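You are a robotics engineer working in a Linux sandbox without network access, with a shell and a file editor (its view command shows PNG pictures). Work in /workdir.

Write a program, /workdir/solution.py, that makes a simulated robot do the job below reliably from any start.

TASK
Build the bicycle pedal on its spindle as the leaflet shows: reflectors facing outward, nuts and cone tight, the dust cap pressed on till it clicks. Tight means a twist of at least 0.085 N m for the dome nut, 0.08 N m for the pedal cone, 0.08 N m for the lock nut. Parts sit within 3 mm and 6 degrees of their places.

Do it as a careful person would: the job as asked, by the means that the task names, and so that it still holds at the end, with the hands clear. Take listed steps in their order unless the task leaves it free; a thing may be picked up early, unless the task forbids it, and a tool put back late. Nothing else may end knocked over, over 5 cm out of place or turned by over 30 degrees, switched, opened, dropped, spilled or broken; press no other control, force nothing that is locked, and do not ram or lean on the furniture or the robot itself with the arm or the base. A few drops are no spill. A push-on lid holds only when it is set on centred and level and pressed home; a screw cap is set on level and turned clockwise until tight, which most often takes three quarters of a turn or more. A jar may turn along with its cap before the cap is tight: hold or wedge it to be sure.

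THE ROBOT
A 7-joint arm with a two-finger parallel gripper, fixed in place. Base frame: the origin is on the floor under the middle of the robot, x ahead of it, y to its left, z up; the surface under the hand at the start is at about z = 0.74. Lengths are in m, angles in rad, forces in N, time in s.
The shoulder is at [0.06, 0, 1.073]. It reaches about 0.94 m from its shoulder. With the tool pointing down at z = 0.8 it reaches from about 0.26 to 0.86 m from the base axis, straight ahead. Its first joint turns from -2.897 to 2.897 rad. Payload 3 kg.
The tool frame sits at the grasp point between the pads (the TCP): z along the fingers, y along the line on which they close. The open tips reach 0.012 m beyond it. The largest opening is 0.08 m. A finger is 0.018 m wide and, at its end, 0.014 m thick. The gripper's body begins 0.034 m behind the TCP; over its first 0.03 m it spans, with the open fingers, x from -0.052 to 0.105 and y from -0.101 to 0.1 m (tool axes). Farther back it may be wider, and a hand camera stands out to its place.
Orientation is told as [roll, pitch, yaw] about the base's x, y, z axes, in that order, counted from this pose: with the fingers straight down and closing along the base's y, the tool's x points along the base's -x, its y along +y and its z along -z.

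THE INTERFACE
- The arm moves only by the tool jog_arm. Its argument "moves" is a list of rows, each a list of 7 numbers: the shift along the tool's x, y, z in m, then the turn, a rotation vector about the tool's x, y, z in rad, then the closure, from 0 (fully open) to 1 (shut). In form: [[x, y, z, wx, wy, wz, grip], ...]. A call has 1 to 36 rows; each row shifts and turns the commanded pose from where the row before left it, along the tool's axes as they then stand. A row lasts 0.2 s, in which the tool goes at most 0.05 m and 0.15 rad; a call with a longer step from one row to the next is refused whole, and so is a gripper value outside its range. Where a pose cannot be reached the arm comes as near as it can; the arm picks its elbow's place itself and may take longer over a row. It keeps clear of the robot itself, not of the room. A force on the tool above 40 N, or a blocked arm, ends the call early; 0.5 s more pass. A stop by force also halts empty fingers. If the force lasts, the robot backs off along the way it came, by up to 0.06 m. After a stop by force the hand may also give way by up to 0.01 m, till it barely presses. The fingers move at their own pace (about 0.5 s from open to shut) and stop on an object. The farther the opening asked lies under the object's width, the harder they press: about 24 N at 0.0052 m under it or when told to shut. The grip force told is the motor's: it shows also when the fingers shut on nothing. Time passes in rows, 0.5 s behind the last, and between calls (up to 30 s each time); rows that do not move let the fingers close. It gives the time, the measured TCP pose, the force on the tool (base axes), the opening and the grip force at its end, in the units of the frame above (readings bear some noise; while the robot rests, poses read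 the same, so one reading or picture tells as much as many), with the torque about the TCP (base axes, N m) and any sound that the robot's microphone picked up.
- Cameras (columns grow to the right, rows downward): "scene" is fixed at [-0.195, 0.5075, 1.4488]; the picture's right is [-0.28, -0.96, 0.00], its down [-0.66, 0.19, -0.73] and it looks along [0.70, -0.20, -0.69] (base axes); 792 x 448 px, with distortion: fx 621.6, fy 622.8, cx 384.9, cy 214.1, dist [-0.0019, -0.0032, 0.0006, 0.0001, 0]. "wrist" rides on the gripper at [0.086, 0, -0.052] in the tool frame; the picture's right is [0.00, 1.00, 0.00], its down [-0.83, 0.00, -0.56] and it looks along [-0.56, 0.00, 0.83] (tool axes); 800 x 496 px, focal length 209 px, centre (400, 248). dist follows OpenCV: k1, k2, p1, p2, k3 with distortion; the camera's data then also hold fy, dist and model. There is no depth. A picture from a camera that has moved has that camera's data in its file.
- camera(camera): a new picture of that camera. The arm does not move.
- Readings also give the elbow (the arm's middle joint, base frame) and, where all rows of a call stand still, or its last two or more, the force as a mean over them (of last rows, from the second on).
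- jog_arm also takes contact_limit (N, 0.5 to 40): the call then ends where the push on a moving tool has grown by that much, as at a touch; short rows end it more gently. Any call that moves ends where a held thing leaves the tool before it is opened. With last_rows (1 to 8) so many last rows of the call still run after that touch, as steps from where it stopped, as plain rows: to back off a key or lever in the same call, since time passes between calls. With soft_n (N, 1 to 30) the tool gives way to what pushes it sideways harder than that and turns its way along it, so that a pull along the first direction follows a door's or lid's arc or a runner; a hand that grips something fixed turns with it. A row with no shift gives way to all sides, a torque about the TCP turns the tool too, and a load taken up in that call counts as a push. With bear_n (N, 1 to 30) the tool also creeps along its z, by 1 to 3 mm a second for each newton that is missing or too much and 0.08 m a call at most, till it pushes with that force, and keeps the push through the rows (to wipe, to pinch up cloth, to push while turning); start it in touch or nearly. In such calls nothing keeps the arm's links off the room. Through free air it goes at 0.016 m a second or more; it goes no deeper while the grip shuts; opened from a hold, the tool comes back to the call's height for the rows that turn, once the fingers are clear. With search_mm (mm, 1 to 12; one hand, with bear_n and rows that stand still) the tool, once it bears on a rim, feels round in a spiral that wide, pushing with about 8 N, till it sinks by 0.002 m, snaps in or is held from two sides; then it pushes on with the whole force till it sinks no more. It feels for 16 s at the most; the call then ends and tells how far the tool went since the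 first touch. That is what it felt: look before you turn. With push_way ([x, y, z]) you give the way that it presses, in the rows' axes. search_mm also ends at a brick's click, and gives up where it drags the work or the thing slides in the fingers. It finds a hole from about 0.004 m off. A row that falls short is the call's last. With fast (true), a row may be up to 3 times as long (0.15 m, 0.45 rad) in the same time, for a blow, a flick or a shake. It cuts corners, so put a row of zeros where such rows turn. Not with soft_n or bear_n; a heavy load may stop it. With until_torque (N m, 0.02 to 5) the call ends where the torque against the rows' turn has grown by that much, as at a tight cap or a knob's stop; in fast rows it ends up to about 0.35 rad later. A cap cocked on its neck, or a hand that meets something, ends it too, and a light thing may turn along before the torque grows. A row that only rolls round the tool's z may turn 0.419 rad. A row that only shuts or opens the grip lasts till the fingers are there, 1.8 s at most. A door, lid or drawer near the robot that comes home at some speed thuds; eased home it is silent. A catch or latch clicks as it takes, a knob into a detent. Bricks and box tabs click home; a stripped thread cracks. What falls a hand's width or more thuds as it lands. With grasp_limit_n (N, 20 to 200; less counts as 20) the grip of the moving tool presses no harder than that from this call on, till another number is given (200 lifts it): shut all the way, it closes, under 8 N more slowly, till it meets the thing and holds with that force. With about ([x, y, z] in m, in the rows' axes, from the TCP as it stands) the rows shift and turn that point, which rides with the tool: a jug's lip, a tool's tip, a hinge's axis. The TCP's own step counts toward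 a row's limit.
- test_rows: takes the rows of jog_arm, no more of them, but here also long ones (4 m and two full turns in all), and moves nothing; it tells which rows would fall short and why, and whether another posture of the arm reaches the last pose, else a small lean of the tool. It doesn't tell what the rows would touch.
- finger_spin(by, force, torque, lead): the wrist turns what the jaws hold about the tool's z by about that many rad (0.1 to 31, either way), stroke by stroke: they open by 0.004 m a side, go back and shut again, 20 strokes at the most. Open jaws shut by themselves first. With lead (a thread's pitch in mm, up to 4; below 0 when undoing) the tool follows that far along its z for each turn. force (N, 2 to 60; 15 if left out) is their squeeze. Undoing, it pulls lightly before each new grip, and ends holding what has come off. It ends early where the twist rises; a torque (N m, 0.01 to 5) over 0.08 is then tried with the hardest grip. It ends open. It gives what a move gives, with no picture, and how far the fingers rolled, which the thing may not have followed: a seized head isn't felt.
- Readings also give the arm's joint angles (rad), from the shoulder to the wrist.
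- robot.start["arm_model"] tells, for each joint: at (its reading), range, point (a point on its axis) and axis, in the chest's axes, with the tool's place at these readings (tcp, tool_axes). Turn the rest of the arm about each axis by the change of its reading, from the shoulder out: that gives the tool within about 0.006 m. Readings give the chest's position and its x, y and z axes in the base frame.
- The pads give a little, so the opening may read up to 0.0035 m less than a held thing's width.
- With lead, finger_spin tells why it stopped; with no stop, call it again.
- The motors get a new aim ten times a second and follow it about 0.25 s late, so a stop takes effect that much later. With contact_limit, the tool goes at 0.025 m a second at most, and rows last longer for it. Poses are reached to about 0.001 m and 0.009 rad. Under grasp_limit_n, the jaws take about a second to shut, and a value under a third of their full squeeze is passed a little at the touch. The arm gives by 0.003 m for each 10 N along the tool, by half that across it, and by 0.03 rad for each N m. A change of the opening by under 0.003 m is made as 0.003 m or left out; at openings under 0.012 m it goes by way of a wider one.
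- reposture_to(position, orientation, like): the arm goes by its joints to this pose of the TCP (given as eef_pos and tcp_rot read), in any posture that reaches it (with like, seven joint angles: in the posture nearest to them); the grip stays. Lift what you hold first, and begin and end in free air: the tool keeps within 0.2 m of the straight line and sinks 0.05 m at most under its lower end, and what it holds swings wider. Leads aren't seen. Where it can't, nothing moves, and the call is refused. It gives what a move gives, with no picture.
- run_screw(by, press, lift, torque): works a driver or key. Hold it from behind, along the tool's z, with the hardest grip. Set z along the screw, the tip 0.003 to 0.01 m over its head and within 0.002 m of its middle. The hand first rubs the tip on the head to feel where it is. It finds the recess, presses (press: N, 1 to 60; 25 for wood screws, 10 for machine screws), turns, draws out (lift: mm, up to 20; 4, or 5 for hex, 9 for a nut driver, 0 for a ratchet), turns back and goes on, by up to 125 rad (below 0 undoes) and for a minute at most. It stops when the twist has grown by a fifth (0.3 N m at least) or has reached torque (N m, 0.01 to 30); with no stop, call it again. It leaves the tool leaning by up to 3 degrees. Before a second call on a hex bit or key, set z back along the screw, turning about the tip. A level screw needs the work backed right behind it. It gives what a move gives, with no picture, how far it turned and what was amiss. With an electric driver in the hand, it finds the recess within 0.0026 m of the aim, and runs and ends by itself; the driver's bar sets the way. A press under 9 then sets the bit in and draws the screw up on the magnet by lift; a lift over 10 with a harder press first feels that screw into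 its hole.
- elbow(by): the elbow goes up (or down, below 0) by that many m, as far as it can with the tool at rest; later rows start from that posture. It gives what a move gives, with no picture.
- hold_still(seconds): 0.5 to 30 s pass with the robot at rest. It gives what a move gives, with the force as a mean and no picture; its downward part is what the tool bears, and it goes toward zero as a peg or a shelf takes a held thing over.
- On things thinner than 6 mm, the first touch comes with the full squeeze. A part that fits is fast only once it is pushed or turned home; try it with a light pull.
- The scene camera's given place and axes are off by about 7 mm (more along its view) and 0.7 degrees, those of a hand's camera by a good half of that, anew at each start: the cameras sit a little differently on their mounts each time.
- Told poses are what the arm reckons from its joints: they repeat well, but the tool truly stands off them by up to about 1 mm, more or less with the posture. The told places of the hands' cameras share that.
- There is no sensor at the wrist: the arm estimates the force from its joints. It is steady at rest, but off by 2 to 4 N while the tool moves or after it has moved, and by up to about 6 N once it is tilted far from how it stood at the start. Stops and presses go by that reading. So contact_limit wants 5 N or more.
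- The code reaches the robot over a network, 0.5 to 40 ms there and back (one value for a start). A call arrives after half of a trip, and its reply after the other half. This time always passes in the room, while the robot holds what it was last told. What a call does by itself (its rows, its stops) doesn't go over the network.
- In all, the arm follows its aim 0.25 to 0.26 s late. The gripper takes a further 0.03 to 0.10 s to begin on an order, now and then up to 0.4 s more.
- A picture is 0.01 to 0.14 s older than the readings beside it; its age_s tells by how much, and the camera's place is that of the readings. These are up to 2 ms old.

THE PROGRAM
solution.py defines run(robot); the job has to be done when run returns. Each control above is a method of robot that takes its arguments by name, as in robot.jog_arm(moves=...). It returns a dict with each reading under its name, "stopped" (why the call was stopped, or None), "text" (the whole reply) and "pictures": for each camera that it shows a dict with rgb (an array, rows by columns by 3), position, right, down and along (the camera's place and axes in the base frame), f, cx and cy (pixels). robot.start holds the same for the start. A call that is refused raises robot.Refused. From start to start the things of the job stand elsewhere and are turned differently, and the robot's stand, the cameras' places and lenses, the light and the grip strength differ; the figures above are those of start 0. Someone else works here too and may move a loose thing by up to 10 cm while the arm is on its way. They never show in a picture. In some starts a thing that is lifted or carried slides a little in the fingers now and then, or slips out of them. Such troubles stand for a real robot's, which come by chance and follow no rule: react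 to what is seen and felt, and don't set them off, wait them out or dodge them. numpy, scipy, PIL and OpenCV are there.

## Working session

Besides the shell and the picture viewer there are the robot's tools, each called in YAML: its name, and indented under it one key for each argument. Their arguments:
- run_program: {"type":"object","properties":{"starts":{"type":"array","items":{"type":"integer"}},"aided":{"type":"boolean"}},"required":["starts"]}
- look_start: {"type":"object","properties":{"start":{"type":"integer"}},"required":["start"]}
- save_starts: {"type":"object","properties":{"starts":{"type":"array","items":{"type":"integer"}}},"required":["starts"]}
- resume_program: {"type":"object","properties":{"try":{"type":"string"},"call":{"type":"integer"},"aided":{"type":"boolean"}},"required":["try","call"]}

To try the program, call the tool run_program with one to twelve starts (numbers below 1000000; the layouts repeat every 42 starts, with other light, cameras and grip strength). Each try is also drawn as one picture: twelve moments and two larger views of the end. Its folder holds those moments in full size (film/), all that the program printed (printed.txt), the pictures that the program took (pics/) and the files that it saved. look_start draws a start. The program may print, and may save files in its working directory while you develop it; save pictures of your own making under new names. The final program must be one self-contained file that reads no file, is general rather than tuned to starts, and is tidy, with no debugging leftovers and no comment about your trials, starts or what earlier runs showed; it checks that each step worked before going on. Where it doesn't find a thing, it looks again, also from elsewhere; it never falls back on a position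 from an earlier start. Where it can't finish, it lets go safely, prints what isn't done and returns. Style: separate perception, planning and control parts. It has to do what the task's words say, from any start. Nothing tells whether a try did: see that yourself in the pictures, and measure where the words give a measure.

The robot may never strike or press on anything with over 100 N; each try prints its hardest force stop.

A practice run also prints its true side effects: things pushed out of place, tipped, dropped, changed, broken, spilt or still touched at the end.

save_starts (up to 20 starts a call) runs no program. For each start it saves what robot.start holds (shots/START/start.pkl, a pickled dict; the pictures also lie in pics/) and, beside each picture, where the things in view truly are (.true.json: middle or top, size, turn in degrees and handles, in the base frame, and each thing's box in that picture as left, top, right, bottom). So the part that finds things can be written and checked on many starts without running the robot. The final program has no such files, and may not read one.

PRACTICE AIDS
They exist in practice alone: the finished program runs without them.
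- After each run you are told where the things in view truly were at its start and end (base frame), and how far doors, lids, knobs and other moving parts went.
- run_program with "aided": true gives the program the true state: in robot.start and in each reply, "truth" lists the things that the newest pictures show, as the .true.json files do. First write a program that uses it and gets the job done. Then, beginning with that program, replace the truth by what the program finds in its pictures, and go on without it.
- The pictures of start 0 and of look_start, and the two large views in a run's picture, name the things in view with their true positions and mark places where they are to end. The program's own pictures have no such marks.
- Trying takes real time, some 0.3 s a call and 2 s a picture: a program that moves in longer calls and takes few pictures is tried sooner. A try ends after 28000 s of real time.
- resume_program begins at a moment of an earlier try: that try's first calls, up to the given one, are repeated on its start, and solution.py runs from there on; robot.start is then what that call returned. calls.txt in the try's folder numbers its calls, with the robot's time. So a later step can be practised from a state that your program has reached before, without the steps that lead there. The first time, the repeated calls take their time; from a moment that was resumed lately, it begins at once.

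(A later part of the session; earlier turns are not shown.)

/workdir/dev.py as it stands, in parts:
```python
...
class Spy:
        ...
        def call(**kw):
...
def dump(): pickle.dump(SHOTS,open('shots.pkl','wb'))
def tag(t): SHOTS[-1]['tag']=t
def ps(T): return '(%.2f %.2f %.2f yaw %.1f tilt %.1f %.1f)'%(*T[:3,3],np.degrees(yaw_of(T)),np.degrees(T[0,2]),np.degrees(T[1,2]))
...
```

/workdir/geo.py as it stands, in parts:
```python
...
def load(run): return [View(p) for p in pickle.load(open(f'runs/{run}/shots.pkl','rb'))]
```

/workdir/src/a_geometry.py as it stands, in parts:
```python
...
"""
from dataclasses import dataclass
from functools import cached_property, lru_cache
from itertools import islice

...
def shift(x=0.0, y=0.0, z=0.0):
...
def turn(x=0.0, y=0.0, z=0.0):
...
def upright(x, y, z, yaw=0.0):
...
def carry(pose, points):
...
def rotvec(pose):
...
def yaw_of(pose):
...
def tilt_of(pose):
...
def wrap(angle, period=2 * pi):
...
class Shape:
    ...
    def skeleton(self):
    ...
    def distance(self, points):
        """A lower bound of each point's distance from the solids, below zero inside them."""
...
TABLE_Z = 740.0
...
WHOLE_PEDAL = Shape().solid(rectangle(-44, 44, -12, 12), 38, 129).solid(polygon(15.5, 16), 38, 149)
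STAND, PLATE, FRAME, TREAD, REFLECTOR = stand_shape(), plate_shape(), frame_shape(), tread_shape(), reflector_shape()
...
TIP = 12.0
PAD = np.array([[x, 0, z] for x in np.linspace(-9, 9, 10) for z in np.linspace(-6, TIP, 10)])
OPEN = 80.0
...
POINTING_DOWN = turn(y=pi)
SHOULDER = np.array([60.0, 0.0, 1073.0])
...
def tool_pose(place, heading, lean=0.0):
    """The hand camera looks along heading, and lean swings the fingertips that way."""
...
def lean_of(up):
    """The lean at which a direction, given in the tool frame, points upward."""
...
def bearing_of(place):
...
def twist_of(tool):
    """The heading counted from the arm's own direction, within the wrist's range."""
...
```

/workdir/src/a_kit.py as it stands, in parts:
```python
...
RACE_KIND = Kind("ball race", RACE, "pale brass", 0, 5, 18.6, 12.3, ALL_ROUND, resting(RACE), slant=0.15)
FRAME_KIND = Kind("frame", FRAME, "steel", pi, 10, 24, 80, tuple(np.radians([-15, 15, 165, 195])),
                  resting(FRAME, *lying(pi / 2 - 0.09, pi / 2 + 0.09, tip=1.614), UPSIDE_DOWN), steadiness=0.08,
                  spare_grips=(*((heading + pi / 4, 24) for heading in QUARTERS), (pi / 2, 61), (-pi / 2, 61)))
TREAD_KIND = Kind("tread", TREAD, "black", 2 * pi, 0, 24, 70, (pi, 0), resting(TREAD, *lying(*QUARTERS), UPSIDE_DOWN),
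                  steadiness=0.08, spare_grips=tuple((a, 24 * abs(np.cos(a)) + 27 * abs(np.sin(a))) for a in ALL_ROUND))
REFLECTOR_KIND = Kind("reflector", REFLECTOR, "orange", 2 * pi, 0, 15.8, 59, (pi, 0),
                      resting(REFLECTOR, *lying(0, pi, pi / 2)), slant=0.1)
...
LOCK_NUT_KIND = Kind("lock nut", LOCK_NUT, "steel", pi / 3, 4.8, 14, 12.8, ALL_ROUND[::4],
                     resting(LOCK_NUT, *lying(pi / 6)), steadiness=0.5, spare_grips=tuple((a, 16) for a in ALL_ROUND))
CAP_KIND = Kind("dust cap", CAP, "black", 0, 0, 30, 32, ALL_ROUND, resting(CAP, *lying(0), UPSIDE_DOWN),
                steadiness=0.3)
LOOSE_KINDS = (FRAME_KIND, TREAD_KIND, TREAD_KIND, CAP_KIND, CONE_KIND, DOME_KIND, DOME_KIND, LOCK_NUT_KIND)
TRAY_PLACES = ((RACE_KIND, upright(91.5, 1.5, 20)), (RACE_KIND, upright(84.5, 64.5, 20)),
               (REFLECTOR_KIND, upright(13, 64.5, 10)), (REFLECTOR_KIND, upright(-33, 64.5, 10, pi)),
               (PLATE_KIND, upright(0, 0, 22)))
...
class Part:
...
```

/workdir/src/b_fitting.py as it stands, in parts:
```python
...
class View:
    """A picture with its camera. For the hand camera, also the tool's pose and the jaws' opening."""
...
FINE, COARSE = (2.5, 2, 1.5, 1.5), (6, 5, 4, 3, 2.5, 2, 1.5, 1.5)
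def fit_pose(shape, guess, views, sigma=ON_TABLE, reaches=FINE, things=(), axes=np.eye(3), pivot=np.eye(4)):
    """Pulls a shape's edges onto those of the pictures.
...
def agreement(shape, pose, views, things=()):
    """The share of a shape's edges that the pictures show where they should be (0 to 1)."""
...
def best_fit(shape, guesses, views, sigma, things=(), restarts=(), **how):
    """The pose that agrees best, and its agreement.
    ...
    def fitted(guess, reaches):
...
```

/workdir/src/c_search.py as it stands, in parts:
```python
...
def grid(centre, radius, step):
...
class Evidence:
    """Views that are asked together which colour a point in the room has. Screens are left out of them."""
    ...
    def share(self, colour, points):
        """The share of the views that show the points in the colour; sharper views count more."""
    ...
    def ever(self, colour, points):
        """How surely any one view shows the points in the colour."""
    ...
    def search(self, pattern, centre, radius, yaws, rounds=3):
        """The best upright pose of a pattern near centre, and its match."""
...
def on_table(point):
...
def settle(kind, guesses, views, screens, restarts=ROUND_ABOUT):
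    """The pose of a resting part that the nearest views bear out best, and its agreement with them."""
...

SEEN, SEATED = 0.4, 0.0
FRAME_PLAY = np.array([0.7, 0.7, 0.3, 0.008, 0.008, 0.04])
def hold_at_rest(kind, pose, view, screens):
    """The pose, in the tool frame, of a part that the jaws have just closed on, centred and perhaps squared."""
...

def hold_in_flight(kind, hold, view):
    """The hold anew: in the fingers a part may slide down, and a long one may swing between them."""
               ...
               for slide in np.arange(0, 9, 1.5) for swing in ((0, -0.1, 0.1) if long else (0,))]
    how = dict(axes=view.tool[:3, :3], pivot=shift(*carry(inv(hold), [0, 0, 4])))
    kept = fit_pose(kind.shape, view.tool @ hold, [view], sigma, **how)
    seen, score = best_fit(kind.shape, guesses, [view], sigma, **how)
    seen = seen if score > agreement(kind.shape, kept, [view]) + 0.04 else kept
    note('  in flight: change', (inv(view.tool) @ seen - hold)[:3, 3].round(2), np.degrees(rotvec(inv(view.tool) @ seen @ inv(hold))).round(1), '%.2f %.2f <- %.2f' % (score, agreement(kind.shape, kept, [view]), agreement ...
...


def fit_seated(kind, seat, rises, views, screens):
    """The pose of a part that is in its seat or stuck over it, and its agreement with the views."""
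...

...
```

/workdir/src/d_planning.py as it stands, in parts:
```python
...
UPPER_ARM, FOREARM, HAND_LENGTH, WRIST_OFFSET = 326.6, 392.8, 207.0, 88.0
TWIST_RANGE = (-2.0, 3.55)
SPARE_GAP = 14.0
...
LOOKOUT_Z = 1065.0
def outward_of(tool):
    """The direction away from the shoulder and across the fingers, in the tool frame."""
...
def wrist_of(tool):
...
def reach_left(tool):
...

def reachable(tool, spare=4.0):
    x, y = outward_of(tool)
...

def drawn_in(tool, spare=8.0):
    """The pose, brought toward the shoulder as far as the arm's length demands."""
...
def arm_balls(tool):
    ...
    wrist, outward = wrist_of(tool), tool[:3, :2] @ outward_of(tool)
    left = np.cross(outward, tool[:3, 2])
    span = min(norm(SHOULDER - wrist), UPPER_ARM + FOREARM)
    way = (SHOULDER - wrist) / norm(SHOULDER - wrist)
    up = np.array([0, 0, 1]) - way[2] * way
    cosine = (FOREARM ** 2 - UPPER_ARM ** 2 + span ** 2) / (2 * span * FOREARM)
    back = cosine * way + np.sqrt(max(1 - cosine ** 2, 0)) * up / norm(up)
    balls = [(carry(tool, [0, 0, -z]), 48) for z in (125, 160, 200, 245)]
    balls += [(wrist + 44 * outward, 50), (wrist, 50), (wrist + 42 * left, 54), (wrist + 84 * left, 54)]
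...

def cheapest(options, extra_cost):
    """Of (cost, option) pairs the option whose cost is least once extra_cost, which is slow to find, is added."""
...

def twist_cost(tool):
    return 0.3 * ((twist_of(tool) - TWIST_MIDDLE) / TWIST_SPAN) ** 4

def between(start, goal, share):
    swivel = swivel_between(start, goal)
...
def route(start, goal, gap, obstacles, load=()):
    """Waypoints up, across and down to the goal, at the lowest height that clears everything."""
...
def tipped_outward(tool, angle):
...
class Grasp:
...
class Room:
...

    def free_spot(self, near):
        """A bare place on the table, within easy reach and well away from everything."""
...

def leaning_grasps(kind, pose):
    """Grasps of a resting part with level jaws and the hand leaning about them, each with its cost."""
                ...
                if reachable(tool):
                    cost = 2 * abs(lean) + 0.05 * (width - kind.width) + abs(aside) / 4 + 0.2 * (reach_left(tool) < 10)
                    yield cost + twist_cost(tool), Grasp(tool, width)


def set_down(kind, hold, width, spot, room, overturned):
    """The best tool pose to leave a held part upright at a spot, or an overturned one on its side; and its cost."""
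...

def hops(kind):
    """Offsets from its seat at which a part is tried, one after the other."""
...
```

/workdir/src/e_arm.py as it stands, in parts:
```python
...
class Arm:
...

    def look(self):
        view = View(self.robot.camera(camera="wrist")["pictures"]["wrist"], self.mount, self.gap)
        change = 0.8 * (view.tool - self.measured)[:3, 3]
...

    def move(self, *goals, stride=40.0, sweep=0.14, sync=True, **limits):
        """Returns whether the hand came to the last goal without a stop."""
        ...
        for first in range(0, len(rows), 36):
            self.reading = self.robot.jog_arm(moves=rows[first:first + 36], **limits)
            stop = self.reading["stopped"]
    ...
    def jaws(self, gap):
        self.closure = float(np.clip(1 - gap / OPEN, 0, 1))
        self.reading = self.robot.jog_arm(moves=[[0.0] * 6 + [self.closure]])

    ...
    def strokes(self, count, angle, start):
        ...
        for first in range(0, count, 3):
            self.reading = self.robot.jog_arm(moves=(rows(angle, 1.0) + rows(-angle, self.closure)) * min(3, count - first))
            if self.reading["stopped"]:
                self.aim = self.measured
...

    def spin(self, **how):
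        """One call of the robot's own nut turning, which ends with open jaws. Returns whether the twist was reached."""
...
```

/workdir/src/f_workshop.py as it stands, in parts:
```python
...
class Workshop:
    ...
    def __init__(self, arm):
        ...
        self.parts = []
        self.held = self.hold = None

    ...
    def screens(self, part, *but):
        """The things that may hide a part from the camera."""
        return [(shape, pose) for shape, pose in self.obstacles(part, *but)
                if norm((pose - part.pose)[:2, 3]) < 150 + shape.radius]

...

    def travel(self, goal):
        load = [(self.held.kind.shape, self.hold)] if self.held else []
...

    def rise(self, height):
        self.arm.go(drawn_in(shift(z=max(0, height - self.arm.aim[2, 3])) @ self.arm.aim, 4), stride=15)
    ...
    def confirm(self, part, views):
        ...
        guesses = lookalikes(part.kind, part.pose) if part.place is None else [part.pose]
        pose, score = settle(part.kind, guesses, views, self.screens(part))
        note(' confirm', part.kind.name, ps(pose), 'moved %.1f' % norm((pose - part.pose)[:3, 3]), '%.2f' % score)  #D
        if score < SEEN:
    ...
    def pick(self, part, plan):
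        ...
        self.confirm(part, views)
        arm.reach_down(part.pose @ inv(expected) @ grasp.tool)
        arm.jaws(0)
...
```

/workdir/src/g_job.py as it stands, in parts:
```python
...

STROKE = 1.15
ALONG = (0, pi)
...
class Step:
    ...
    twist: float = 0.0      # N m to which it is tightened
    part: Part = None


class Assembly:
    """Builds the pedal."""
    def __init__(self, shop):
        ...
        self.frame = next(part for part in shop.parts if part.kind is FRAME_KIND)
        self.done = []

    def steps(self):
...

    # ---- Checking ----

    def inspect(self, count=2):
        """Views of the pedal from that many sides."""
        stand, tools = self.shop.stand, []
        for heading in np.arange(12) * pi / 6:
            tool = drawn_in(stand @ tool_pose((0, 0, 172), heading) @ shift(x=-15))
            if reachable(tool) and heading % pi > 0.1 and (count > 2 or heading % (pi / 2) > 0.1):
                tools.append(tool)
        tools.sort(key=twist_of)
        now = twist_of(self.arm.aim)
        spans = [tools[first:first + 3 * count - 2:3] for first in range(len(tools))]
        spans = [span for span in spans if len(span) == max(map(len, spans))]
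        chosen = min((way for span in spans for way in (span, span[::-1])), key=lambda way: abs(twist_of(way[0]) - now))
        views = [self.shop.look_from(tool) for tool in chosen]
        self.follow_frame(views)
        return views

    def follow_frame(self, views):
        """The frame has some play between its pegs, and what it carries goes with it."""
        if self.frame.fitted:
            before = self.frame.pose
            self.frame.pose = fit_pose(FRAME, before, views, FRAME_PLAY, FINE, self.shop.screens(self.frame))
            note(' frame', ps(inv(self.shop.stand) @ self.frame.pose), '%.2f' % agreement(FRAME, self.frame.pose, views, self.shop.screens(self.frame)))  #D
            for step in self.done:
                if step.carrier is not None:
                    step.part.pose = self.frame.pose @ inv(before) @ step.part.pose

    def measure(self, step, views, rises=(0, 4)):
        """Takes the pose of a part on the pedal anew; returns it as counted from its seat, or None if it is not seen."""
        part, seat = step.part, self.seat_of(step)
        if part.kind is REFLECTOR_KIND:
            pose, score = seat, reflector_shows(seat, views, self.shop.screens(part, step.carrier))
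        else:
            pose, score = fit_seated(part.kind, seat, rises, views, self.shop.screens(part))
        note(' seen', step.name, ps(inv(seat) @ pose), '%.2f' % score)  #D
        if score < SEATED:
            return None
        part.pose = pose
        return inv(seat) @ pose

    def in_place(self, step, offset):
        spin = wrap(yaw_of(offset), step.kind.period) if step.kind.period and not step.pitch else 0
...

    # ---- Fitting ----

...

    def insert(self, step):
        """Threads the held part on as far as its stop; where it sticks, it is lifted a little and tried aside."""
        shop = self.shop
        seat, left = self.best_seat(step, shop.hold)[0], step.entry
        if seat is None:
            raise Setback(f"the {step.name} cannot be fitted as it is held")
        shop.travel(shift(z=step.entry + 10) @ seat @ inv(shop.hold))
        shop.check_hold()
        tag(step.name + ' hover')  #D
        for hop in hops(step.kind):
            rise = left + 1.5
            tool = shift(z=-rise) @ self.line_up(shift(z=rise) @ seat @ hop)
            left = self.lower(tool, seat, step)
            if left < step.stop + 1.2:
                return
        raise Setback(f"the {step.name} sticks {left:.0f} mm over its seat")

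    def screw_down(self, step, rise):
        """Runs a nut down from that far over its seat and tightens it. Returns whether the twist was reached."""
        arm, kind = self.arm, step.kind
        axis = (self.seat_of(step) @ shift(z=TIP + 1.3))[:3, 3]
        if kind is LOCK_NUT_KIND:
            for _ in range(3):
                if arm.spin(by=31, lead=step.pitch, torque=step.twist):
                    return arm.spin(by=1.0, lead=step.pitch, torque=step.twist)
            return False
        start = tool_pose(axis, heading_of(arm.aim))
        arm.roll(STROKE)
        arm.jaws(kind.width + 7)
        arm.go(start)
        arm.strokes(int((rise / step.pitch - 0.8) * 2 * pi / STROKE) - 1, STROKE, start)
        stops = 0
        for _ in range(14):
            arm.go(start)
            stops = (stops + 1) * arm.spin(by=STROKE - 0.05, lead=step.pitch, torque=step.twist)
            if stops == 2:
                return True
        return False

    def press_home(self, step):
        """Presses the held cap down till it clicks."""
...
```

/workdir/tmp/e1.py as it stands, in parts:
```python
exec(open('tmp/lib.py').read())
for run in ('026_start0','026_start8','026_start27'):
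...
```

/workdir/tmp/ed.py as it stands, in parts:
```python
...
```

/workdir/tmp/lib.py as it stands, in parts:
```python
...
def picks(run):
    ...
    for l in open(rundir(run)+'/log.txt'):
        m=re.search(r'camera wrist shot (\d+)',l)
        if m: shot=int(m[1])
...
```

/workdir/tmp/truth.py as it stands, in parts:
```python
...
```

```bash
cd /workdir; python3 - <<'E'
exec(open('tmp/ed.py').read())
# ---------------- planning
sub('a_geometry.py','from itertools import islice','from heapq import heapify, heappop, heappush\nfrom itertools import islice')
between('d_planning.py','def reachable(','def drawn_in(','''def forearm_of(wrist):
    """The direction from the wrist to the elbow, with the elbow up."""
    span = min(norm(SHOULDER - wrist), UPPER_ARM + FOREARM)
    way = (SHOULDER - wrist) / norm(SHOULDER - wrist)
    up = np.array([0, 0, 1]) - way[2] * way
    cosine = (FOREARM ** 2 - UPPER_ARM ** 2 + span ** 2) / (2 * span * FOREARM)
    return cosine * way + np.sqrt(max(1 - cosine ** 2, 0)) * up / norm(up)


def reachable(tool, spare=4.0):
    x, y = outward_of(tool)
    twists = twist_of(tool), twist_of(tool) + wrap(np.arctan2(-y, -x) - twist_of(tool))
    forearm = -forearm_of(wrist_of(tool)) @ tool[:3, :3]
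    return (reach_left(tool) >= spare and norm(tool[:2, 3]) > 290
            and np.arctan2(forearm[:2] @ [x, y], forearm[2]) > LEAST_BEND
            and TWIST_RANGE[0] <= min(twists) and max(twists) <= TWIST_RANGE[1])


''')
sub('d_planning.py','TWIST_RANGE = (-2.0, 3.55)','TWIST_RANGE, LEAST_BEND = (-2.0, 3.55), -0.25')
sub('d_planning.py','''    left = np.cross(outward, tool[:3, 2])
    span = min(norm(SHOULDER - wrist), UPPER_ARM + FOREARM)
    way = (SHOULDER - wrist) / norm(SHOULDER - wrist)
    up = np.array([0, 0, 1]) - way[2] * way
    cosine = (FOREARM ** 2 - UPPER_ARM ** 2 + span ** 2) / (2 * span * FOREARM)
    back = cosine * way + np.sqrt(max(1 - cosine ** 2, 0)) * up / norm(up)
''','''    left, back = np.cross(outward, tool[:3, 2]), forearm_of(wrist)
''')
between('d_planning.py','def cheapest(','def twist_cost(','''def ranked(options, extra_cost, limit):
    """(cost, option) pairs under a limit, the cheapest first, once extra_cost, which is slow to find, is added."""
    heap = [(cost, index, False, option) for index, (cost, option) in enumerate(options)]
    heapify(heap)
    while heap and heap[0][0] < limit:
        cost, index, complete, option = heappop(heap)
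        if complete:
            yield cost, option
        else:
            heappush(heap, (cost + extra_cost(option), index, True, option))


''')
between('d_planning.py','    def free_spot(','def leaning_grasps(','''    def free_spots(self, near):
        """Bare places on the table, well away from everything, at three distances from the robot; with their costs."""
        points = grid(on_table(near), 600, 10)
        bare = 10 * cv2.distanceTransform((self.evidence.ever("table", points) > 0.5).astype(np.uint8), cv2.DIST_L2, 3)
        apart = np.min([shape.distance(carry(inv(pose), points + [0, 0, 5])) for shape, pose in self.obstacles], axis=0)
        cost = 3 * (80 - bare).clip(min=0) + (130 - apart).clip(min=0) + 0.1 * norm(points - near, axis=-1)
        spots = []
        for radius in (480, 590, 690):
            ring = abs(norm(points[..., :2], axis=-1) - radius) < 45
            spots.append((cost[ring].min() / 50, points[ring][cost[ring].argmin()]))
        return [(cost - min(cost for cost, _ in spots), spot) for cost, spot in spots]


def fitting_grasps(kind, pose, room, use_cost=lambda hold: 0):
    """Grasps of a standing part in holds that suit its fitting, the best first."""
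    options = []
    height = max(kind.grip_height, TABLE_Z + TIP + 0.8 - pose[2, 3])
    for heading in kind.headings if tilt_of(pose) < 0.3 else ():
        straight = pose @ tool_pose((0, 0, height), heading)
        for slant in np.arange(0, kind.slant + 1e-6, 0.017):
            tool = tipped_outward(straight, slant)
            if reachable(tool):
                cost = twist_cost(tool) + 5 * slant + 20 * abs(tool[2, 1]) + use_cost(inv(straight) @ pose)
                options.append((cost, Grasp(tool, kind.width)))
                break
    return (grasp for _, grasp in ranked(options, lambda grasp: room.cost(grasp.tool, grasp.width), 10))


''')
sub('d_planning.py','''                    cost = 2 * abs(lean) + 0.05 * (width - kind.width) + abs(aside) / 4 + 0.2 * (reach_left(tool) < 10)
                    yield cost + twist_cost(tool), Grasp(tool, width)''','''                    cost = 0.05 * (width - kind.width) + abs(aside) / 4 + 0.2 * (reach_left(tool) < 10)
                    yield cost + lean_cost(lean) + twist_cost(tool), Grasp(tool, width)''')
sub('d_planning.py','''def between(start''','''def lean_cost(lean):
    return abs(lean) + 2 * lean ** 2


def between(start''')
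between('d_planning.py','def set_down(','def hops(','''def landings(kind, hold, width, spots, room, overturned):
    """(cost, tool pose) pairs that leave a held part upright at a spot, or an overturned one on its side."""
    level = lean_of(hold[:3, 2])
    level -= np.sign(level) * pi / 2 * overturned
    options = []
    for short in np.unique(np.array([0, 0.5, 1]) * min(kind.steadiness, abs(level))) if abs(level) < 1.4 else ():
        lean = level - np.sign(level) * short
        tool = tool_pose((0, 0, 0), 0, lean)
        foot, tips = carry(tool @ hold, kind.shape.skeleton)[:, 2].min(), carry(tool, PAD)[:, 2].min() - 0.5
        cost = lean_cost(lean) + 2 * short / kind.steadiness + max(foot - tips, 0)
        for (spot_cost, spot), twist in product(spots, np.arange(12) * pi / 6):
            tool = tool_pose(spot - [0, 0, min(foot, tips)], bearing_of(spot) + twist, lean)
            if reachable(tool, 15):
                inward = max(0, -np.cos(twist) * np.sin(lean))
                options.append((cost + spot_cost + twist_cost(tool) + inward, tool))
    return ranked(options, lambda tool: room.cost(tool, width), 30)


def moving_grasps(kind, pose, spots, room):
    """Grasps to bring a part that is too far away, hemmed in or not upright to one of the spots, the best first."""
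    def further_cost(grasp):
        cost = room.cost(grasp.tool, grasp.width)
        ways = landings(kind, inv(grasp.tool) @ pose, grasp.width, spots, room, tilt_of(pose) > 2.4) if cost < 30 else ()
        return cost + next(iter(ways), (np.inf,))[0]

    return (grasp for _, grasp in ranked(leaning_grasps(kind, pose), further_cost, 35))


''')
sub('a_geometry.py','from itertools import islice','from itertools import islice, product')

# ---------------- arm
sub('e_arm.py','''    def look(self):
        view = View(self.robot.camera(camera="wrist")["pictures"]["wrist"], self.mount, self.gap)''','''    def call(self, control, **arguments):
        try:
            return getattr(self.robot, control)(**arguments)
        except self.robot.Refused as refusal:
            raise Setback(f"the robot refused a call: {refusal}") from refusal

    def look(self):
        view = View(self.call("camera", camera="wrist")["pictures"]["wrist"], self.mount, self.gap)''')
sub('e_arm.py','''    def move(self, *goals''','''    def can_reach(self, *goals):
        return "every row is in reach" in self.call("test_rows", moves=self.rows_to(goals, 200, 0.6)[0][:36])["text"]

    def raise_elbow(self):
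        """The elbow drifts aside as the arm works, while the plans count on its being up."""
        way = wrist_of(self.aim) - SHOULDER
        aside = (1000 * np.array(self.reading["elbow"]) - SHOULDER) @ [-way[1], way[0], 0] / norm(way[:2])
        if abs(aside) > 60:
            self.reading = self.call("elbow", by=0.2)
            note('  elbow %.0f -> %.0f' % (aside, (1000 * np.array(self.reading["elbow"]) - SHOULDER) @ [-way[1], way[0], 0] / norm(way[:2])), (self.measured - self.aim)[:3, 3].round(1))  #D

    def move(self, *goals''')
sub('e_arm.py','self.reading = self.robot.jog_arm(moves=rows[first:first + 36], **limits)','''self.reading = self.call("jog_arm", moves=rows[first:first + 36], **limits)''')
sub('e_arm.py','self.reading = self.robot.jog_arm(moves=[[0.0] * 6 + [self.closure]])','self.reading = self.call("jog_arm", moves=[[0.0] * 6 + [self.closure]])')
sub('e_arm.py','''            self.reading = self.robot.jog_arm(moves=(rows(angle, 1.0) + rows(-angle, self.closure)) * min(3, count - first))
''','''            stroke = rows(angle, 1.0) + rows(-angle, self.closure)
            self.reading = self.call("jog_arm", moves=stroke * min(3, count - first))
''')
between('e_arm.py','    def spin(',None,'''    def spin(self, start, **how):
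        """A stroke of the robot's own nut turning, which ends with open jaws. Returns whether the twist was reached."""
        self.go(start)
        self.reading = self.call("finger_spin", **how)
        self.aim, self.closure = self.measured, float(np.clip(1 - self.gap / OPEN, 0, 1))
        note('  spin', how['torque'], self.reading['text'][self.reading['text'].find('fingers rolled'):][:64].replace('\\n', ' '))  #D
        return "twist at the wrist rose" in self.reading["text"]
''')

# ---------------- workshop
sub('f_workshop.py','self.held = self.hold = None','self.held = self.hold = self.taken_with = None')
between('f_workshop.py','    def travel(','    def rise(','''    def load(self):
        return [(self.held.kind.shape, self.hold)] if self.held else []

    def travel(self, goal):
        self.arm.go(*route(self.arm.aim, goal, self.arm.gap, self.obstacles(), self.load()))
        self.arm.raise_elbow()

    def look_from(self, tool):
        self.travel(tool)
        view = self.arm.look()
        view.hand += [(shape, view.tool @ hold) for shape, hold in self.load()]
        return view

''')
between('f_workshop.py','        arm.reach_down(part.pose @ inv(expected)',None,'''        self.grip(part, Grasp(part.pose @ inv(expected) @ grasp.tool, grasp.width))

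    def grip(self, part, grasp):
        """Lowers the open hand from over a part, closes it, looks how it holds the part, and lifts that."""
        arm, kind = self.arm, part.kind
        arm.reach_down(grasp.tool)
        arm.jaws(0)
        if not 0.7 * kind.width < arm.gap < grasp.width + 3:
            raise Setback(f"the jaws closed to {arm.gap:.1f} mm on the {kind.name}")
        view = arm.look()
        tag(kind.name + ' gripped')  #D
        self.held, self.hold, self.taken_with = part, hold_at_rest(kind, part.pose, view, self.screens(part)), view.tool
        part.place = None
        note(' took', kind.name, 'gap %.1f' % arm.gap, 'lean %.0f twist %.0f' % (np.degrees(lean_of(arm.aim[2, :3])), np.degrees(twist_of(arm.aim))), 'hold', ps(POINTING_DOWN @ self.hold))  #D
        self.rise(arm.aim[2, 3] + 25)

    def check_hold(self):
        """Looks at how the part hangs in the fingers."""
        if self.arm.gap < 0.5 * self.held.kind.width:
            raise Dropped
        self.hold = hold_in_flight(self.held.kind, self.hold, self.arm.look(), self.obstacles())

    def release(self, opening=10):
        part, self.held = self.held, None
        part.pose = self.arm.measured @ self.hold
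        self.arm.jaws(self.arm.gap + opening)

    def landing(self, part, hold, width, spots, *via):
        """The best pose in which the arm can set a part down, coming by way of some others; or None."""
        ways = landings(part.kind, hold, width, spots, self.room(part), tilt_of(part.pose) > 2.4)
        return next((tool for _, tool in islice(ways, 12) if self.arm.can_reach(*via, shift(z=70) @ tool, tool)), None)

    def put_down(self):
        """Leaves the held part on the table, upright or one step nearer to that; failing this, where it was taken."""
        arm, part = self.arm, self.held
        spots = self.room().free_spots(part.pose[:3, 3])
        for rise in (60, 12):
            tool = self.landing(part, self.hold, arm.gap, spots)
            tool = self.taken_with if tool is None else tool
            if rise > 20 or norm((tool - arm.aim)[:2, 3]) > 10 or norm(rotvec(inv(tool) @ arm.aim)) > 0.3:
                self.travel(drawn_in(shift(z=60) @ tool, 4))
                self.check_hold()
        arm.go(drawn_in(shift(z=rise) @ tool, 4))
        for _ in range(2):
            arm.move(shift(z=-0.5) @ tool, stride=1.5, contact_limit=6)
        overturned = tilt_of(part.pose) > 2.4
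        self.release()
        self.rise(TABLE_Z + 120)
        if tool is not self.taken_with:
            part.pose, part.lost = upright(*on_table(part.pose[:3, 3]), yaw_of(part.pose)), overturned

    def bring_closer(self, part):
        """Moves a part to a free spot within easy reach."""
        def plan():
            spots = self.room(part).free_spots(part.pose[:3, 3])
            for grasp in islice(moving_grasps(part.kind, part.pose, spots, self.room(part)), 25):
                above = drawn_in(shift(z=60) @ grasp.tool)
                if self.arm.can_reach(above, grasp.tool) and self.landing(
                        part, inv(grasp.tool) @ part.pose, grasp.width, spots, above) is not None:
                    return grasp
            raise NoGrasp(f"there is no way to take the {part.kind.name}")

        self.pick(part, plan)
        self.put_down()

    def fetch(self, part, use_cost):
        """Ends with the part in the fingers, in a hold that suits its fitting."""
        def plan():
            for grasp in fitting_grasps(part.kind, part.pose, self.room(part), use_cost):
                return grasp
            raise NoGrasp(f"the {part.kind.name} cannot be taken as it rests")

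        if self.held:
            self.put_down()
        for _ in range(4):
            if part.lost and not self.locate(part):
                raise Unfinished(f"the {part.kind.name} is nowhere to be seen")
            try:
                return self.pick(part, plan)
            except NoGrasp:
                self.bring_closer(part)
        raise Setback(f"the {part.kind.name} does not come to rest upright")

    def clear_the_way(self):
        """Brings closer those parts that are out of reach, or that the growing pedal would hem in."""
        def attempt(part):
            if self.held:
                self.put_down()
            room = Room([*self.fixtures(), (WHOLE_PEDAL, self.stand)], self.evidence)
            if (not part.lost or self.locate(part)) and not any(fitting_grasps(part.kind, part.pose, room)):
                with suppress(NoGrasp):
                    self.bring_closer(part)

        for part in self.parts:
            if part.place is None:
                self.persist(lambda: attempt(part))

    # ---- Mending ----

    def persist(self, action, attempts=8):
        """Repeats an action until it goes through, drawing the hand back after each setback."""
        for _ in range(attempts):
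            try:
                return action()
            except Setback as setback:
                print(f"Setback: {setback}.")
                note('SETBACK', setback, self.arm.aim[:3, 3].round())  #D
                self.draw_back()
        raise Unfinished("there were too many setbacks")

    def draw_back(self):
        """Lifts the hand clear, and takes note if it has lost what it held."""
        for _ in range(2):
            with suppress(Setback):
                if self.held and self.arm.gap < 0.5 * self.held.kind.width or self.arm.let_slip:
                    if self.held:
                        self.held.pose, self.held.lost = self.arm.measured @ self.hold, True
                    self.held, self.arm.let_slip = None, False
                if not self.held:
                    self.arm.jaws(min(OPEN, self.arm.gap + 8))
                return self.rise(max(TABLE_Z + 170, self.arm.aim[2, 3] + 20))

    def withdraw(self):
        """Leaves what the hand holds on the table, and lifts the hand clear of everything."""
        def attempt():
            if self.held:
                self.put_down()
            self.rise(LOOKOUT_Z)

        with suppress(Unfinished):
            self.persist(attempt, 3)
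''')
sub('a_geometry.py','from dataclasses import dataclass','from contextlib import suppress\nfrom dataclasses import dataclass')
sub('c_search.py','def hold_in_flight(kind, hold, view):','def hold_in_flight(kind, hold, view, screens):')
sub('c_search.py','how = dict(axes=view.tool[:3, :3], pivot','how = dict(things=screens, axes=view.tool[:3, :3], pivot')
sub('c_search.py','seen if score > agreement(kind.shape, kept, [view]) + 0.04','seen if score > agreement(kind.shape, kept, [view], screens) + 0.04')
E
grep -n "left the tool" runs/0*/log.txt | cut -c1-300 | head -5
```

```text
runs/011_start8/log.txt:46:46 jog_arm {'moves': 4} t57 [ 76.9 572.9 919.3] [0.0, 0.0, 2.058] F[-1.2, 0.1, 0.0] M[0.12, -0.06, -0.04] g0.0/22 {'stopped in row 3': 'the held thing left the tool; the commanded pose is now the measured one'}
```

```bash
cd /workdir; python3 - <<'E'
exec(open('tmp/ed.py').read())
between('f_workshop.py','''                if self.held and self.arm.gap < 0.5 * self.held.kind.width or''','''                return self.rise(max(TABLE_Z + 170''','''                if self.held and self.arm.gap < 0.5 * self.held.kind.width:
                    self.held.pose, self.held.lost, self.held = self.arm.measured @ self.hold, True, None
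                if not self.held and self.arm.closure == 1:
                    self.arm.jaws(self.arm.gap + 10)
''')
sub('f_workshop.py','''        return [(shape, pose) for shape, pose in self.obstacles(part, *but)
                if norm((pose - part.pose)[:2, 3]) < 150 + shape.radius]''','''        at = self.arm.aim if part is self.held else part.pose
        return [(shape, pose) for shape, pose in self.obstacles(part, *but) if norm((pose - at)[:2, 3]) < 130 + shape.radius]''')
sub('f_workshop.py','self.arm.look(), self.obstacles())','self.arm.look(), self.screens(self.held))')
sub('f_workshop.py','''        pose, score = settle(part.kind, guesses, views, self.screens(part))
        note(' confirm\'''','''        pose, score = settle(part.kind, guesses, views, self.screens(part))
        note(' confirm\'''')
between('c_search.py','def fit_seated(',None,'''def fit_seated(kind, seat, views, screens):
    """The pose of a part that is in its seat, or askew or stuck over it, and its agreement with the views."""
    spins = {TREAD_KIND: np.arange(-4, 5) * 0.14, LOCK_NUT_KIND: np.arange(4) * pi / 12}.get(kind, (0,))
    sigma = [0.7, 0.7, 1.0, 0.01, 0.01, 0.08 if kind.period else 1e-4]
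    down, score = best_fit(kind.shape, [seat @ turn(z=spin) for spin in spins], views, sigma, screens)
    guesses = [seat @ upright(0, 0, rise, spin) for rise in np.arange(2, 13, 2) for spin in spins[::2]]
    stuck, stuck_score = best_fit(kind.shape, guesses, views, sigma, screens)
    return (stuck, stuck_score) if stuck_score > score + 0.05 else (down, score)


def reflector_top(seat, views):
    """The pose of a reflector in its slot, judged by how high up there is orange; and how surely it is there."""
    evidence, rises = Evidence(views), np.arange(0, 30, 2)
    top = np.array([[x, y, 57.5] for x in (0, 1.5, 3) for y in (-3, 0, 3)])
    shares = np.array([evidence.share("orange", carry(seat, top + [0, 0, rise])[None]).mean() for rise in rises])
    note('  orange', shares.round(2))  #D
    return seat @ shift(z=max(0, rises[np.argmax(np.r_[shares[:-1], 0] < 0.7)] - 4)), shares[0]
''')
sub('c_search.py','SEEN, SEATED = 0.4, 0.0','SEEN, SEATED = 0.42, 0.45')
sub('g_job.py','STROKE = 1.15','STROKE = pi / 3')
sub('g_job.py','''    # ---- Checking ----''','''    # ---- Checking ----''')
between('g_job.py','    def inspect(','    # ---- Fitting ----','''    def inspect(self, count=2):
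        """Views of the pedal from that many sides. The frame has some play, and what it carries goes with it."""
        shop, tools = self.shop, []
        hang = max([0] + [carry(hold, shape.skeleton)[:, 2].max() for shape, hold in shop.load()])
        for heading in np.arange(12) * pi / 6:
            tool = drawn_in(shop.stand @ tool_pose((0, 0, max(172, 160 + hang)), heading) @ shift(x=-15))
            if reachable(tool) and heading % pi > 0.1 and (count > 2 or heading % (pi / 2) > 0.1):
                tools.append(tool)
        tools.sort(key=twist_of)
        now = twist_of(self.arm.aim)
        spans = [tools[first:first + 3 * count - 2:3] for first in range(len(tools))]
        spans = [span for span in spans if len(span) == max(map(len, spans))]
        chosen = min((way for span in spans for way in (span, span[::-1])), key=lambda way: abs(twist_of(way[0]) - now))
        views = [shop.look_from(tool) for tool in chosen]
        if self.frame.fitted:
            self.carry_along(self.frame, fit_pose(FRAME, self.frame.pose, views, FRAME_PLAY, FINE, shop.screens(self.frame)))
            note(' frame', ps(inv(self.shop.stand) @ self.frame.pose), '%.2f' % agreement(FRAME, self.frame.pose, views, self.shop.screens(self.frame)))  #D
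        for step in self.done:
            if step.kind is TREAD_KIND:
                self.measure(step, views)
        return views

    def carry_along(self, part, pose):
        """Gives a part on the pedal a new pose, and those that it carries with it."""
        for step in self.done:
            if step.carrier is part:
                self.carry_along(step.part, pose @ inv(part.pose) @ step.part.pose)
        part.pose = pose

    def measure(self, step, views):
        """Takes the pose of a part on the pedal anew. Returns whether it is seen there."""
        part, seat = step.part, self.seat_of(step)
        if part.kind is REFLECTOR_KIND:
            pose, score = reflector_top(seat, views)
        else:
            riders = [other.part for other in self.done if other.carrier is part and other.kind is REFLECTOR_KIND]
            pose, score = fit_seated(part.kind, seat, views, self.shop.screens(part, *riders))
        note(' seen', step.name, ps(inv(seat) @ pose), '%.2f' % score)  #D
        if score > SEATED:
            self.carry_along(part, pose)
        return score > SEATED

    def offset(self, step):
        return inv(self.seat_of(step)) @ step.part.pose

    def review(self, step):
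        """Looks at the pedal. Returns whether the step's part is on it; if it should be but is not, it is lost."""
        shop, part = self.shop, step.part
        views = self.inspect(3 if step.kind in (FRAME_KIND, TREAD_KIND) else 2)
        if shop.held is part or norm((part.pose - shop.stand)[:2, 3]) > 50:
            return False
        part.lost = not (self.measure(step, views) or self.measure(step, self.inspect(4)))
        return not part.lost

    def is_home(self, step):
        offset = self.offset(step)
        if step.pitch:
            return step.tight and offset[2, 3] < 1.2
        return norm(offset[:3, 3]) < (3 if step.kind in (RACE_KIND, REFLECTOR_KIND) else 1.8) and tilt_of(offset) < 0.07

    def askew(self, step):
        """How far a tread is turned from the frame or from the stand."""
        return max(abs(yaw_of(self.offset(step))), abs(wrap(yaw_of(step.part.pose) - yaw_of(self.shop.stand), pi)) - 0.015)

''')
between('g_job.py','    def insert(',None,'''    def insert(self, step):
        """Threads the held part on as far as its stop; where it sticks, it is lifted a little and tried aside."""
        shop = self.shop
        seat, left = self.best_seat(step, shop.hold)[0], step.entry
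        if seat is None:
            shop.put_down()
            raise Setback(f"the {step.name} cannot be fitted as it was held")
        shop.travel(shift(z=step.entry + 10) @ seat @ inv(shop.hold))
        shop.check_hold()
        tag(step.name + ' hover')  #D
        for hop in hops(step.kind):
            rise = left + 1.5
            tool = shift(z=-rise) @ self.line_up(shift(z=rise) @ seat @ hop)
            if self.lower(tool, seat, step) > step.stop + 1.2:
                shop.check_hold()
            left = (self.arm.measured @ shop.hold - seat)[2, 3]
            if left < step.stop + 1.2:
                return
        raise Setback(f"the {step.name} sticks {left:.0f} mm over its seat")

    def fit(self, step):
        """Puts the held part on the pedal and lets go of it; a nut is screwed down, and the cap pressed on."""
        self.insert(step)
        if step.kind is CAP_KIND:
            self.arm.move(shift(z=-step.stop - 6) @ self.arm.aim, stride=1.5, contact_limit=25)
            note('  pressed', self.arm.reading.get('heard'), self.arm.force)  #D
        if step.pitch:
            self.arm.roll(STROKE)
        self.shop.release(8)
        if step.pitch:
            self.screw_down(step, step.stop)

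    def hand_at(self, step, place):
        """A pose of the hand, fingers down, with the TCP at a place that is counted from the step's seat."""
        return self.best_seat(step, inv(tool_pose(place, 0)))[0] @ tool_pose(place, 0)

    def approach(self, tool, gap):
        """Lowers the hand, opened that wide, to a pose on the pedal."""
        self.shop.rise(TABLE_Z + 172)
        self.arm.jaws(gap)
        self.shop.travel(shift(z=max(20, TABLE_Z + 172 - tool[2, 3])) @ tool)

    def screw_down(self, step, rise):
        """Runs a nut down from that far over its seat, the last turns with an eye on the twist, and tightens it."""
        arm, start = self.arm, self.hand_at(step, (0, 0, TIP + 2.3))
        arm.go(start)
        arm.strokes(round((rise / step.pitch - 1.7) * 2 * pi / STROKE), STROKE, start)
        stroke = partial(arm.spin, start, by=STROKE, lead=step.pitch)
        for _ in range(20):
            if stroke(torque=step.twist):
                stroke(torque=1.4 * step.twist)
                step.tight = stroke(torque=step.twist)
                if step.tight:
                    return

    def square_up(self, step):
        """Closes the jaws on a tread, which turns it and the frame into line with the stand."""
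        seat = self.shop.stand @ shift(z=FRAME_Z) @ step.seat
        tools = [seat @ tool_pose((2, 0, 72), heading) for heading in ALONG]
        tool = min(tools, key=lambda tool: (not reachable(tool, 0), twist_cost(tool)))
        self.approach(tool, 46)
        self.arm.reach_down(tool)
        self.arm.jaws(0)
        self.arm.jaws(34)

    def mend(self, step):
        """Works on a part that is on the pedal, but not home."""
        shop, kind = self.shop, step.kind
        rise = self.offset(step)[2, 3]
        note(' MEND', step.name, '%.1f' % rise)  #D
        if step.pitch:
            start = self.hand_at(step, (0, 0, TIP + 2.3))
            self.approach(start, kind.width + 8)
            self.arm.reach_down(start)
            self.screw_down(step, min(rise, step.stop))
        elif kind in (CAP_KIND, REFLECTOR_KIND):
            top = self.hand_at(step, (4 * (kind is REFLECTOR_KIND), 0, kind.shape.skeleton[:, 2].max() + TIP))
            self.approach(shift(z=rise) @ top, 0)
            self.arm.go(shift(z=rise + 8) @ top)
            self.arm.move(shift(z=-15 if kind is CAP_KIND else 2) @ top, stride=1.5, contact_limit=38 if kind is CAP_KIND else 10)
        elif kind is not RACE_KIND:
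            tool = step.part.pose @ inv(self.seat_of(step)) @ self.hand_at(step, (0, 0, kind.grip_height))
            self.approach(tool, kind.width + 12)
            shop.grip(step.part, Grasp(tool, kind.width))
            self.fit(step)

    def attempt(self, step):
        """Takes a step up from whatever state the last attempt has left, and checks the outcome."""
        shop = self.shop
        on_pedal, step.begun = step.begun and self.review(step), True
        if not (on_pedal and self.is_home(step)):
            if on_pedal:
                self.mend(step)
            else:
                if shop.held is not step.part:
                    shop.fetch(step.part, lambda hold: self.best_seat(step, hold)[1])
                self.fit(step)
            shop.rise(TABLE_Z + 172)
            if not (self.review(step) and self.is_home(step)):
                raise Setback(f"the {step.name} is not in its place")

    def straighten(self):
        """The treads can turn on their rods, and the frame between its pegs."""
        for _ in range(3):
            worst = max((step for step in self.done if step.kind is TREAD_KIND), key=self.askew, default=None)
            if worst is None or self.askew(worst) < 0.045:
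                return
            note(' SQUARE %.1f' % np.degrees(self.askew(worst)))  #D
            self.square_up(worst)
            self.inspect()

    def build(self):
        shop = self.shop
        for step in self.steps():
            note('STEP', step.name)  #D
            self.current = step
            step.part = min((part for part in shop.parts if part.kind is step.kind and not part.fitted),
                            key=lambda part: (part.lost, norm(part.pose[:2, 3])))
            shop.persist(lambda: self.attempt(step))
            step.part.fitted = True
            self.done.append(step)
            if step.kind is not CAP_KIND:
                shop.persist(self.straighten)


def run(robot):
    robot = Spy(robot)  #D
    shop = Workshop(Arm(robot))
    robot.arm = shop.arm  #D
    assembly = None
    try:
        shop.persist(shop.survey, 3)
        shop.clear_the_way()
        assembly = Assembly(shop)
        assembly.build()
        print("The pedal is built.")
    except Unfinished as reason:
        print(f"Not finished, as {reason}.", f"Stopped at: {assembly.current.name}." if assembly else "Nothing is fitted.")
    finally:  #D
        dump()  #D
    shop.withdraw()
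''')
sub('g_job.py','''    part: Part = None
''','''    part: Part = None
    begun: bool = False
    tight: bool = False
''')
sub('g_job.py','        self.done = []\n','        self.done, self.current = [], None\n')
sub('a_geometry.py','from functools import cached_property, lru_cache','from functools import cached_property, lru_cache, partial')
E
sed -n '/def best_seat/,/Checking/p' src/g_job.py
cat > tmp/t2.py <<'E'
# replay 'seen' measurements: present vs absent
exec(open('tmp/lib.py').read())
class Shop(Workshop):
    def __init__(s): s.held=None; s.tray=s.leaflet=None; s.arm=None
for run in sys.argv[1].split(','):
    S=shots(run); L=open(rundir(run)+'/log.txt').read().split('\n')
    shop=Shop(); shop.stand=unps([l for l in L if l.startswith('# stand')][0][8:])
    shop.parts=[Part(k,shift(),lost=True) for k in (*LOOSE_KINDS,*[k for k,_ in TRAY_PLACES])]
    A=Assembly(shop); groups=[]; cur=[]
    for l in L:
        m=re.search(r'camera wrist shot (\d+)',l)
        if m: cur.append(int(m[1]))
        if 'lowered' in l: cur=[]
        if l.startswith('#  seen'): groups.append(cur)
    prev=[4,5]
    for step,g in zip(A.steps(),groups):
        step.part=[p for p in shop.parts if p.kind is step.kind and not p.fitted][0]; step.part.pose=A.seat_of(step)
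        out=[]
        for gg in (prev,g):
            V=[view(S[i],S[g[0]]['mount']) for i in gg]; NOTES.clear()
            if A.frame.fitted: A.carry_along(A.frame,fit_pose(FRAME,A.frame.pose,V,FRAME_PLAY,FINE,shop.screens(A.frame)))
            for st in A.done:
                if st.kind is TREAD_KIND: A.measure(st,V)
            tr=[n.split('yaw')[1].split('tilt')[0]+n[-4:] for n in NOTES]; NOTES.clear()
            A.measure(step,V); out.append(' '.join(NOTES).replace(step.name,'').replace('seen','').replace('\n',''))
        print(run[9:],step.name,'ABS',out[0][-4:],'| PRES',out[1],tr)
        step.part.lost=False; step.part.fitted=True; A.done.append(step); prev=g
E
python3 tmp/t2.py 026_start0,026_start8
```

```text
    def best_seat(self, step, hold):
        """Of the equivalent poses of a part in its seat, the one that suits the arm best with this hold; and its cost."""
        seat, options = self.seat_of(step), []
        if step.headings:
            spins = np.array(step.headings) - heading_of(inv(hold))
        else:
            spins = np.arange(0, 2 * pi - 0.01, step.kind.period)
        for spin in spins:
            tool = seat @ turn(z=spin) @ inv(hold)
            tools = [tool, tool @ turn(z=STROKE)] if step.pitch else [tool]
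            if all(reachable(tool, 0) for tool in tools):
                options.append((max(map(twist_cost, tools)), seat @ turn(z=spin)))
        return min(options, key=lambda option: option[0], default=(np.inf, None))[::-1]

    # ---- Checking ----
0 lower ball race ABS 0.61 | PRES    (0.40 -0.19 1.29 yaw -0.0 tilt -0.0 -0.1) 0.64 []
0 frame ABS 0.23 | PRES    (-0.06 -0.23 0.05 yaw 0.6 tilt 0.0 -0.1) 0.76 []
0 tread ABS 0.26 | PRES    (-0.29 -0.53 -0.49 yaw 0.0 tilt -0.1 0.2) 0.61 []
0 tread ABS 0.32 | PRES    (-0.47 0.14 -0.34 yaw -0.7 tilt 0.4 -0.2) 0.70 [' -28.1 0.72']
0 reflector ABS 0.00 | PRES   orange [0.28 0.29 0.29 0.29 0.29 0.29 0.29 0.29 0.3  0.3  0.3  0.31 0.31 0.31 0.3 ]    (0.00 -0.00 0.00 yaw 0.0 tilt 0.0 0.0) 0.28 [' -20.5 0.78', ' -0.9 0.65']
0 reflector ABS 0.00 | PRES   orange [0.98 0.99 0.9  0.7  0.55 0.43 0.4  0.23 0.15 0.15 0.15 0.11 0.05 0.04 0.04]    (0.00 0.00 4.00 yaw -0.0 tilt -0.0 -0.0) 0.98 [' -20.3 0.63', ' -1.2 0.67']
0 end plate ABS 0.28 | PRES    (-0.33 0.23 -0.65 yaw -0.1 tilt 0.1 -0.2) 0.72 [' -19.4 0.48', ' -1.1 0.53']
0 dome nut ABS 0.27 | PRES    (0.06 -0.25 0.22 yaw 0.0 tilt -0.1 0.2) 0.74 [' -17.1 0.72', ' -2.4 0.69']
0 dome nut ABS 0.26 | PRES    (-0.07 0.78 0.53 yaw -0.0 tilt 0.1 -0.0) 0.69 [' -16.7 0.82', ' 1.3 0.58']
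0 upper ball race ABS 0.74 | PRES    (-0.52 -0.59 -0.30 yaw -0.0 tilt -0.1 -0.0) 0.63 [' -19.8 0.77', ' -0.2 0.65']
0 cone ABS 0.47 | PRES    (0.06 0.09 -0.35 yaw -0.0 tilt 0.3 0.0) 0.63 [' -18.6 0.73', ' 0.5 0.64']
0 lock nut ABS 0.30 | PRES    (0.02 -0.02 -2.01 yaw 33.5 tilt -0.0 0.0) 0.33 [' -19.0 0.77', ' -1.4 0.68']
0 dust cap ABS 0.37 | PRES    (-0.29 0.45 0.92 yaw 0.0 tilt -0.2 -0.3) 0.63 [' -20.7 0.81', ' -0.7 0.79']
8 lower ball race ABS 0.64 | PRES    (0.20 -0.57 1.33 yaw -0.0 tilt -0.1 -0.1) 0.67 []
8 frame ABS 0.20 | PRES    (0.10 -0.42 -0.03 yaw 0.0 tilt -0.0 -0.1) 0.70 []
8 tread ABS 0.28 | PRES    (0.67 0.08 -0.35 yaw -1.0 tilt -0.1 -0.0) 0.58 []
8 tread ABS 0.30 | PRES    (-0.19 0.16 -0.31 yaw 0.4 tilt -0.2 -0.1) 0.74 [' -1.1 0.79']
8 reflector ABS 0.00 | PRES   orange [0.28 0.28 0.28 0.28 0.29 0.29 0.29 0.29 0.29 0.29 0.3  0.3  0.3  0.3 0.1 ]    (0.00 0.00 0.00 yaw 0.0 tilt -0.0 -0.0) 0.28 [' -1.9 0.67', ' 0.1 0.67']
8 reflector ABS 0.00 | PRES   orange [0.97 0.97 0.83 0.62 0.41 0.33 0.22 0.18 0.12 0.07 0.07 0.03 0.   0. 0.  ]    (-0.00 -0.00 2.00 yaw -0.0 tilt 0.0 0.0) 0.97 [' -2.2 0.64', ' -0.3 0.73']
8 end plate ABS 0.34 | PRES    (0.32 -0.47 -0.39 yaw 0.1 tilt 0.5 -0.2) 0.78 [' -0.3 0.58', ' 0.0 0.53']
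8 dome nut ABS 0.28 | PRES    (-0.01 0.02 0.14 yaw 0.0 tilt -0.0 0.3) 0.80 [' 2.3 0.85', ' -5.0 0.74']
8 dome nut ABS 0.30 | PRES    (-0.25 0.37 0.41 yaw 0.0 tilt 0.0 -0.1) 0.74 [' 2.5 0.72', ' -3.9 0.71']
8 upper ball race ABS 0.68 | PRES    (-0.60 -0.26 0.44 yaw 0.0 tilt -0.2 0.2) 0.64 [' 2.7 0.75', ' -5.8 0.69']
8 cone ABS 0.52 | PRES    (-0.15 -0.02 -0.15 yaw 0.0 tilt 0.2 -0.1) 0.72 [' 2.0 0.76', ' -6.3 0.75']
8 lock nut ABS 0.35 | PRES    (-0.07 -0.16 -0.42 yaw 15.4 tilt 0.0 -0.1) 0.77 [' 2.3 0.76', ' -5.7 0.71']
8 dust cap ABS 0.32 | PRES    (-0.10 0.17 -0.37 yaw -0.0 tilt 0.2 0.1) 0.63 [' -6.5 0.75', ' 2.7 0.73']
```

```bash
cd /workdir; cat > tmp/t3.py <<'E'
exec(open('tmp/lib.py').read())
run='026_start8'; S=shots(run); L=open(rundir(run)+'/log.txt').read().split('\n')
stand=unps([l for l in L if l.startswith('# stand')][0][8:]); ims=[]
for g in ([83,84],[89,90]):
    V=[view(S[i]) for i in g]
    fr=fit_pose(FRAME,stand@shift(z=38.5),V,FRAME_PLAY,FINE,[(STAND,stand),(PLATE,stand@shift(z=109.5))]+[(TREAD,stand@turn(z=a)@shift(28,0,41.6)) for a in (0,pi)]); print(ps(inv(stand)@fr))
    scr=[(STAND,stand),(FRAME,fr),(PLATE,fr@shift(z=71))]; items=[]
    for a in (0,pi):
        seat=fr@turn(z=a)@shift(28,0,3.1); p,sc=fit_seated(TREAD_KIND,seat,V,scr); print(ps(inv(seat)@p),sc); items.append((TREAD,p))
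    for v in V: ims.append(overlay(v,items,4,12,occl=scr))
sheet(ims,4)
E
python3 tmp/t3.py
```

```text
(0.18 0.31 38.36 yaw 0.6 tilt -0.1 -0.2)
(-0.08 -0.56 -0.10 yaw 1.3 tilt -0.1 0.0) 0.8109147184695508
(0.31 -0.90 -0.36 yaw -6.6 tilt 0.1 0.0) 0.726223916237943
(0.37 0.33 38.46 yaw 0.6 tilt -0.3 -0.3)
(0.35 -0.86 -0.17 yaw -6.8 tilt 0.0 -0.4) 0.7490621106813556
(0.46 -0.90 0.50 yaw -6.4 tilt -0.4 0.2) 0.7200323232330716
```

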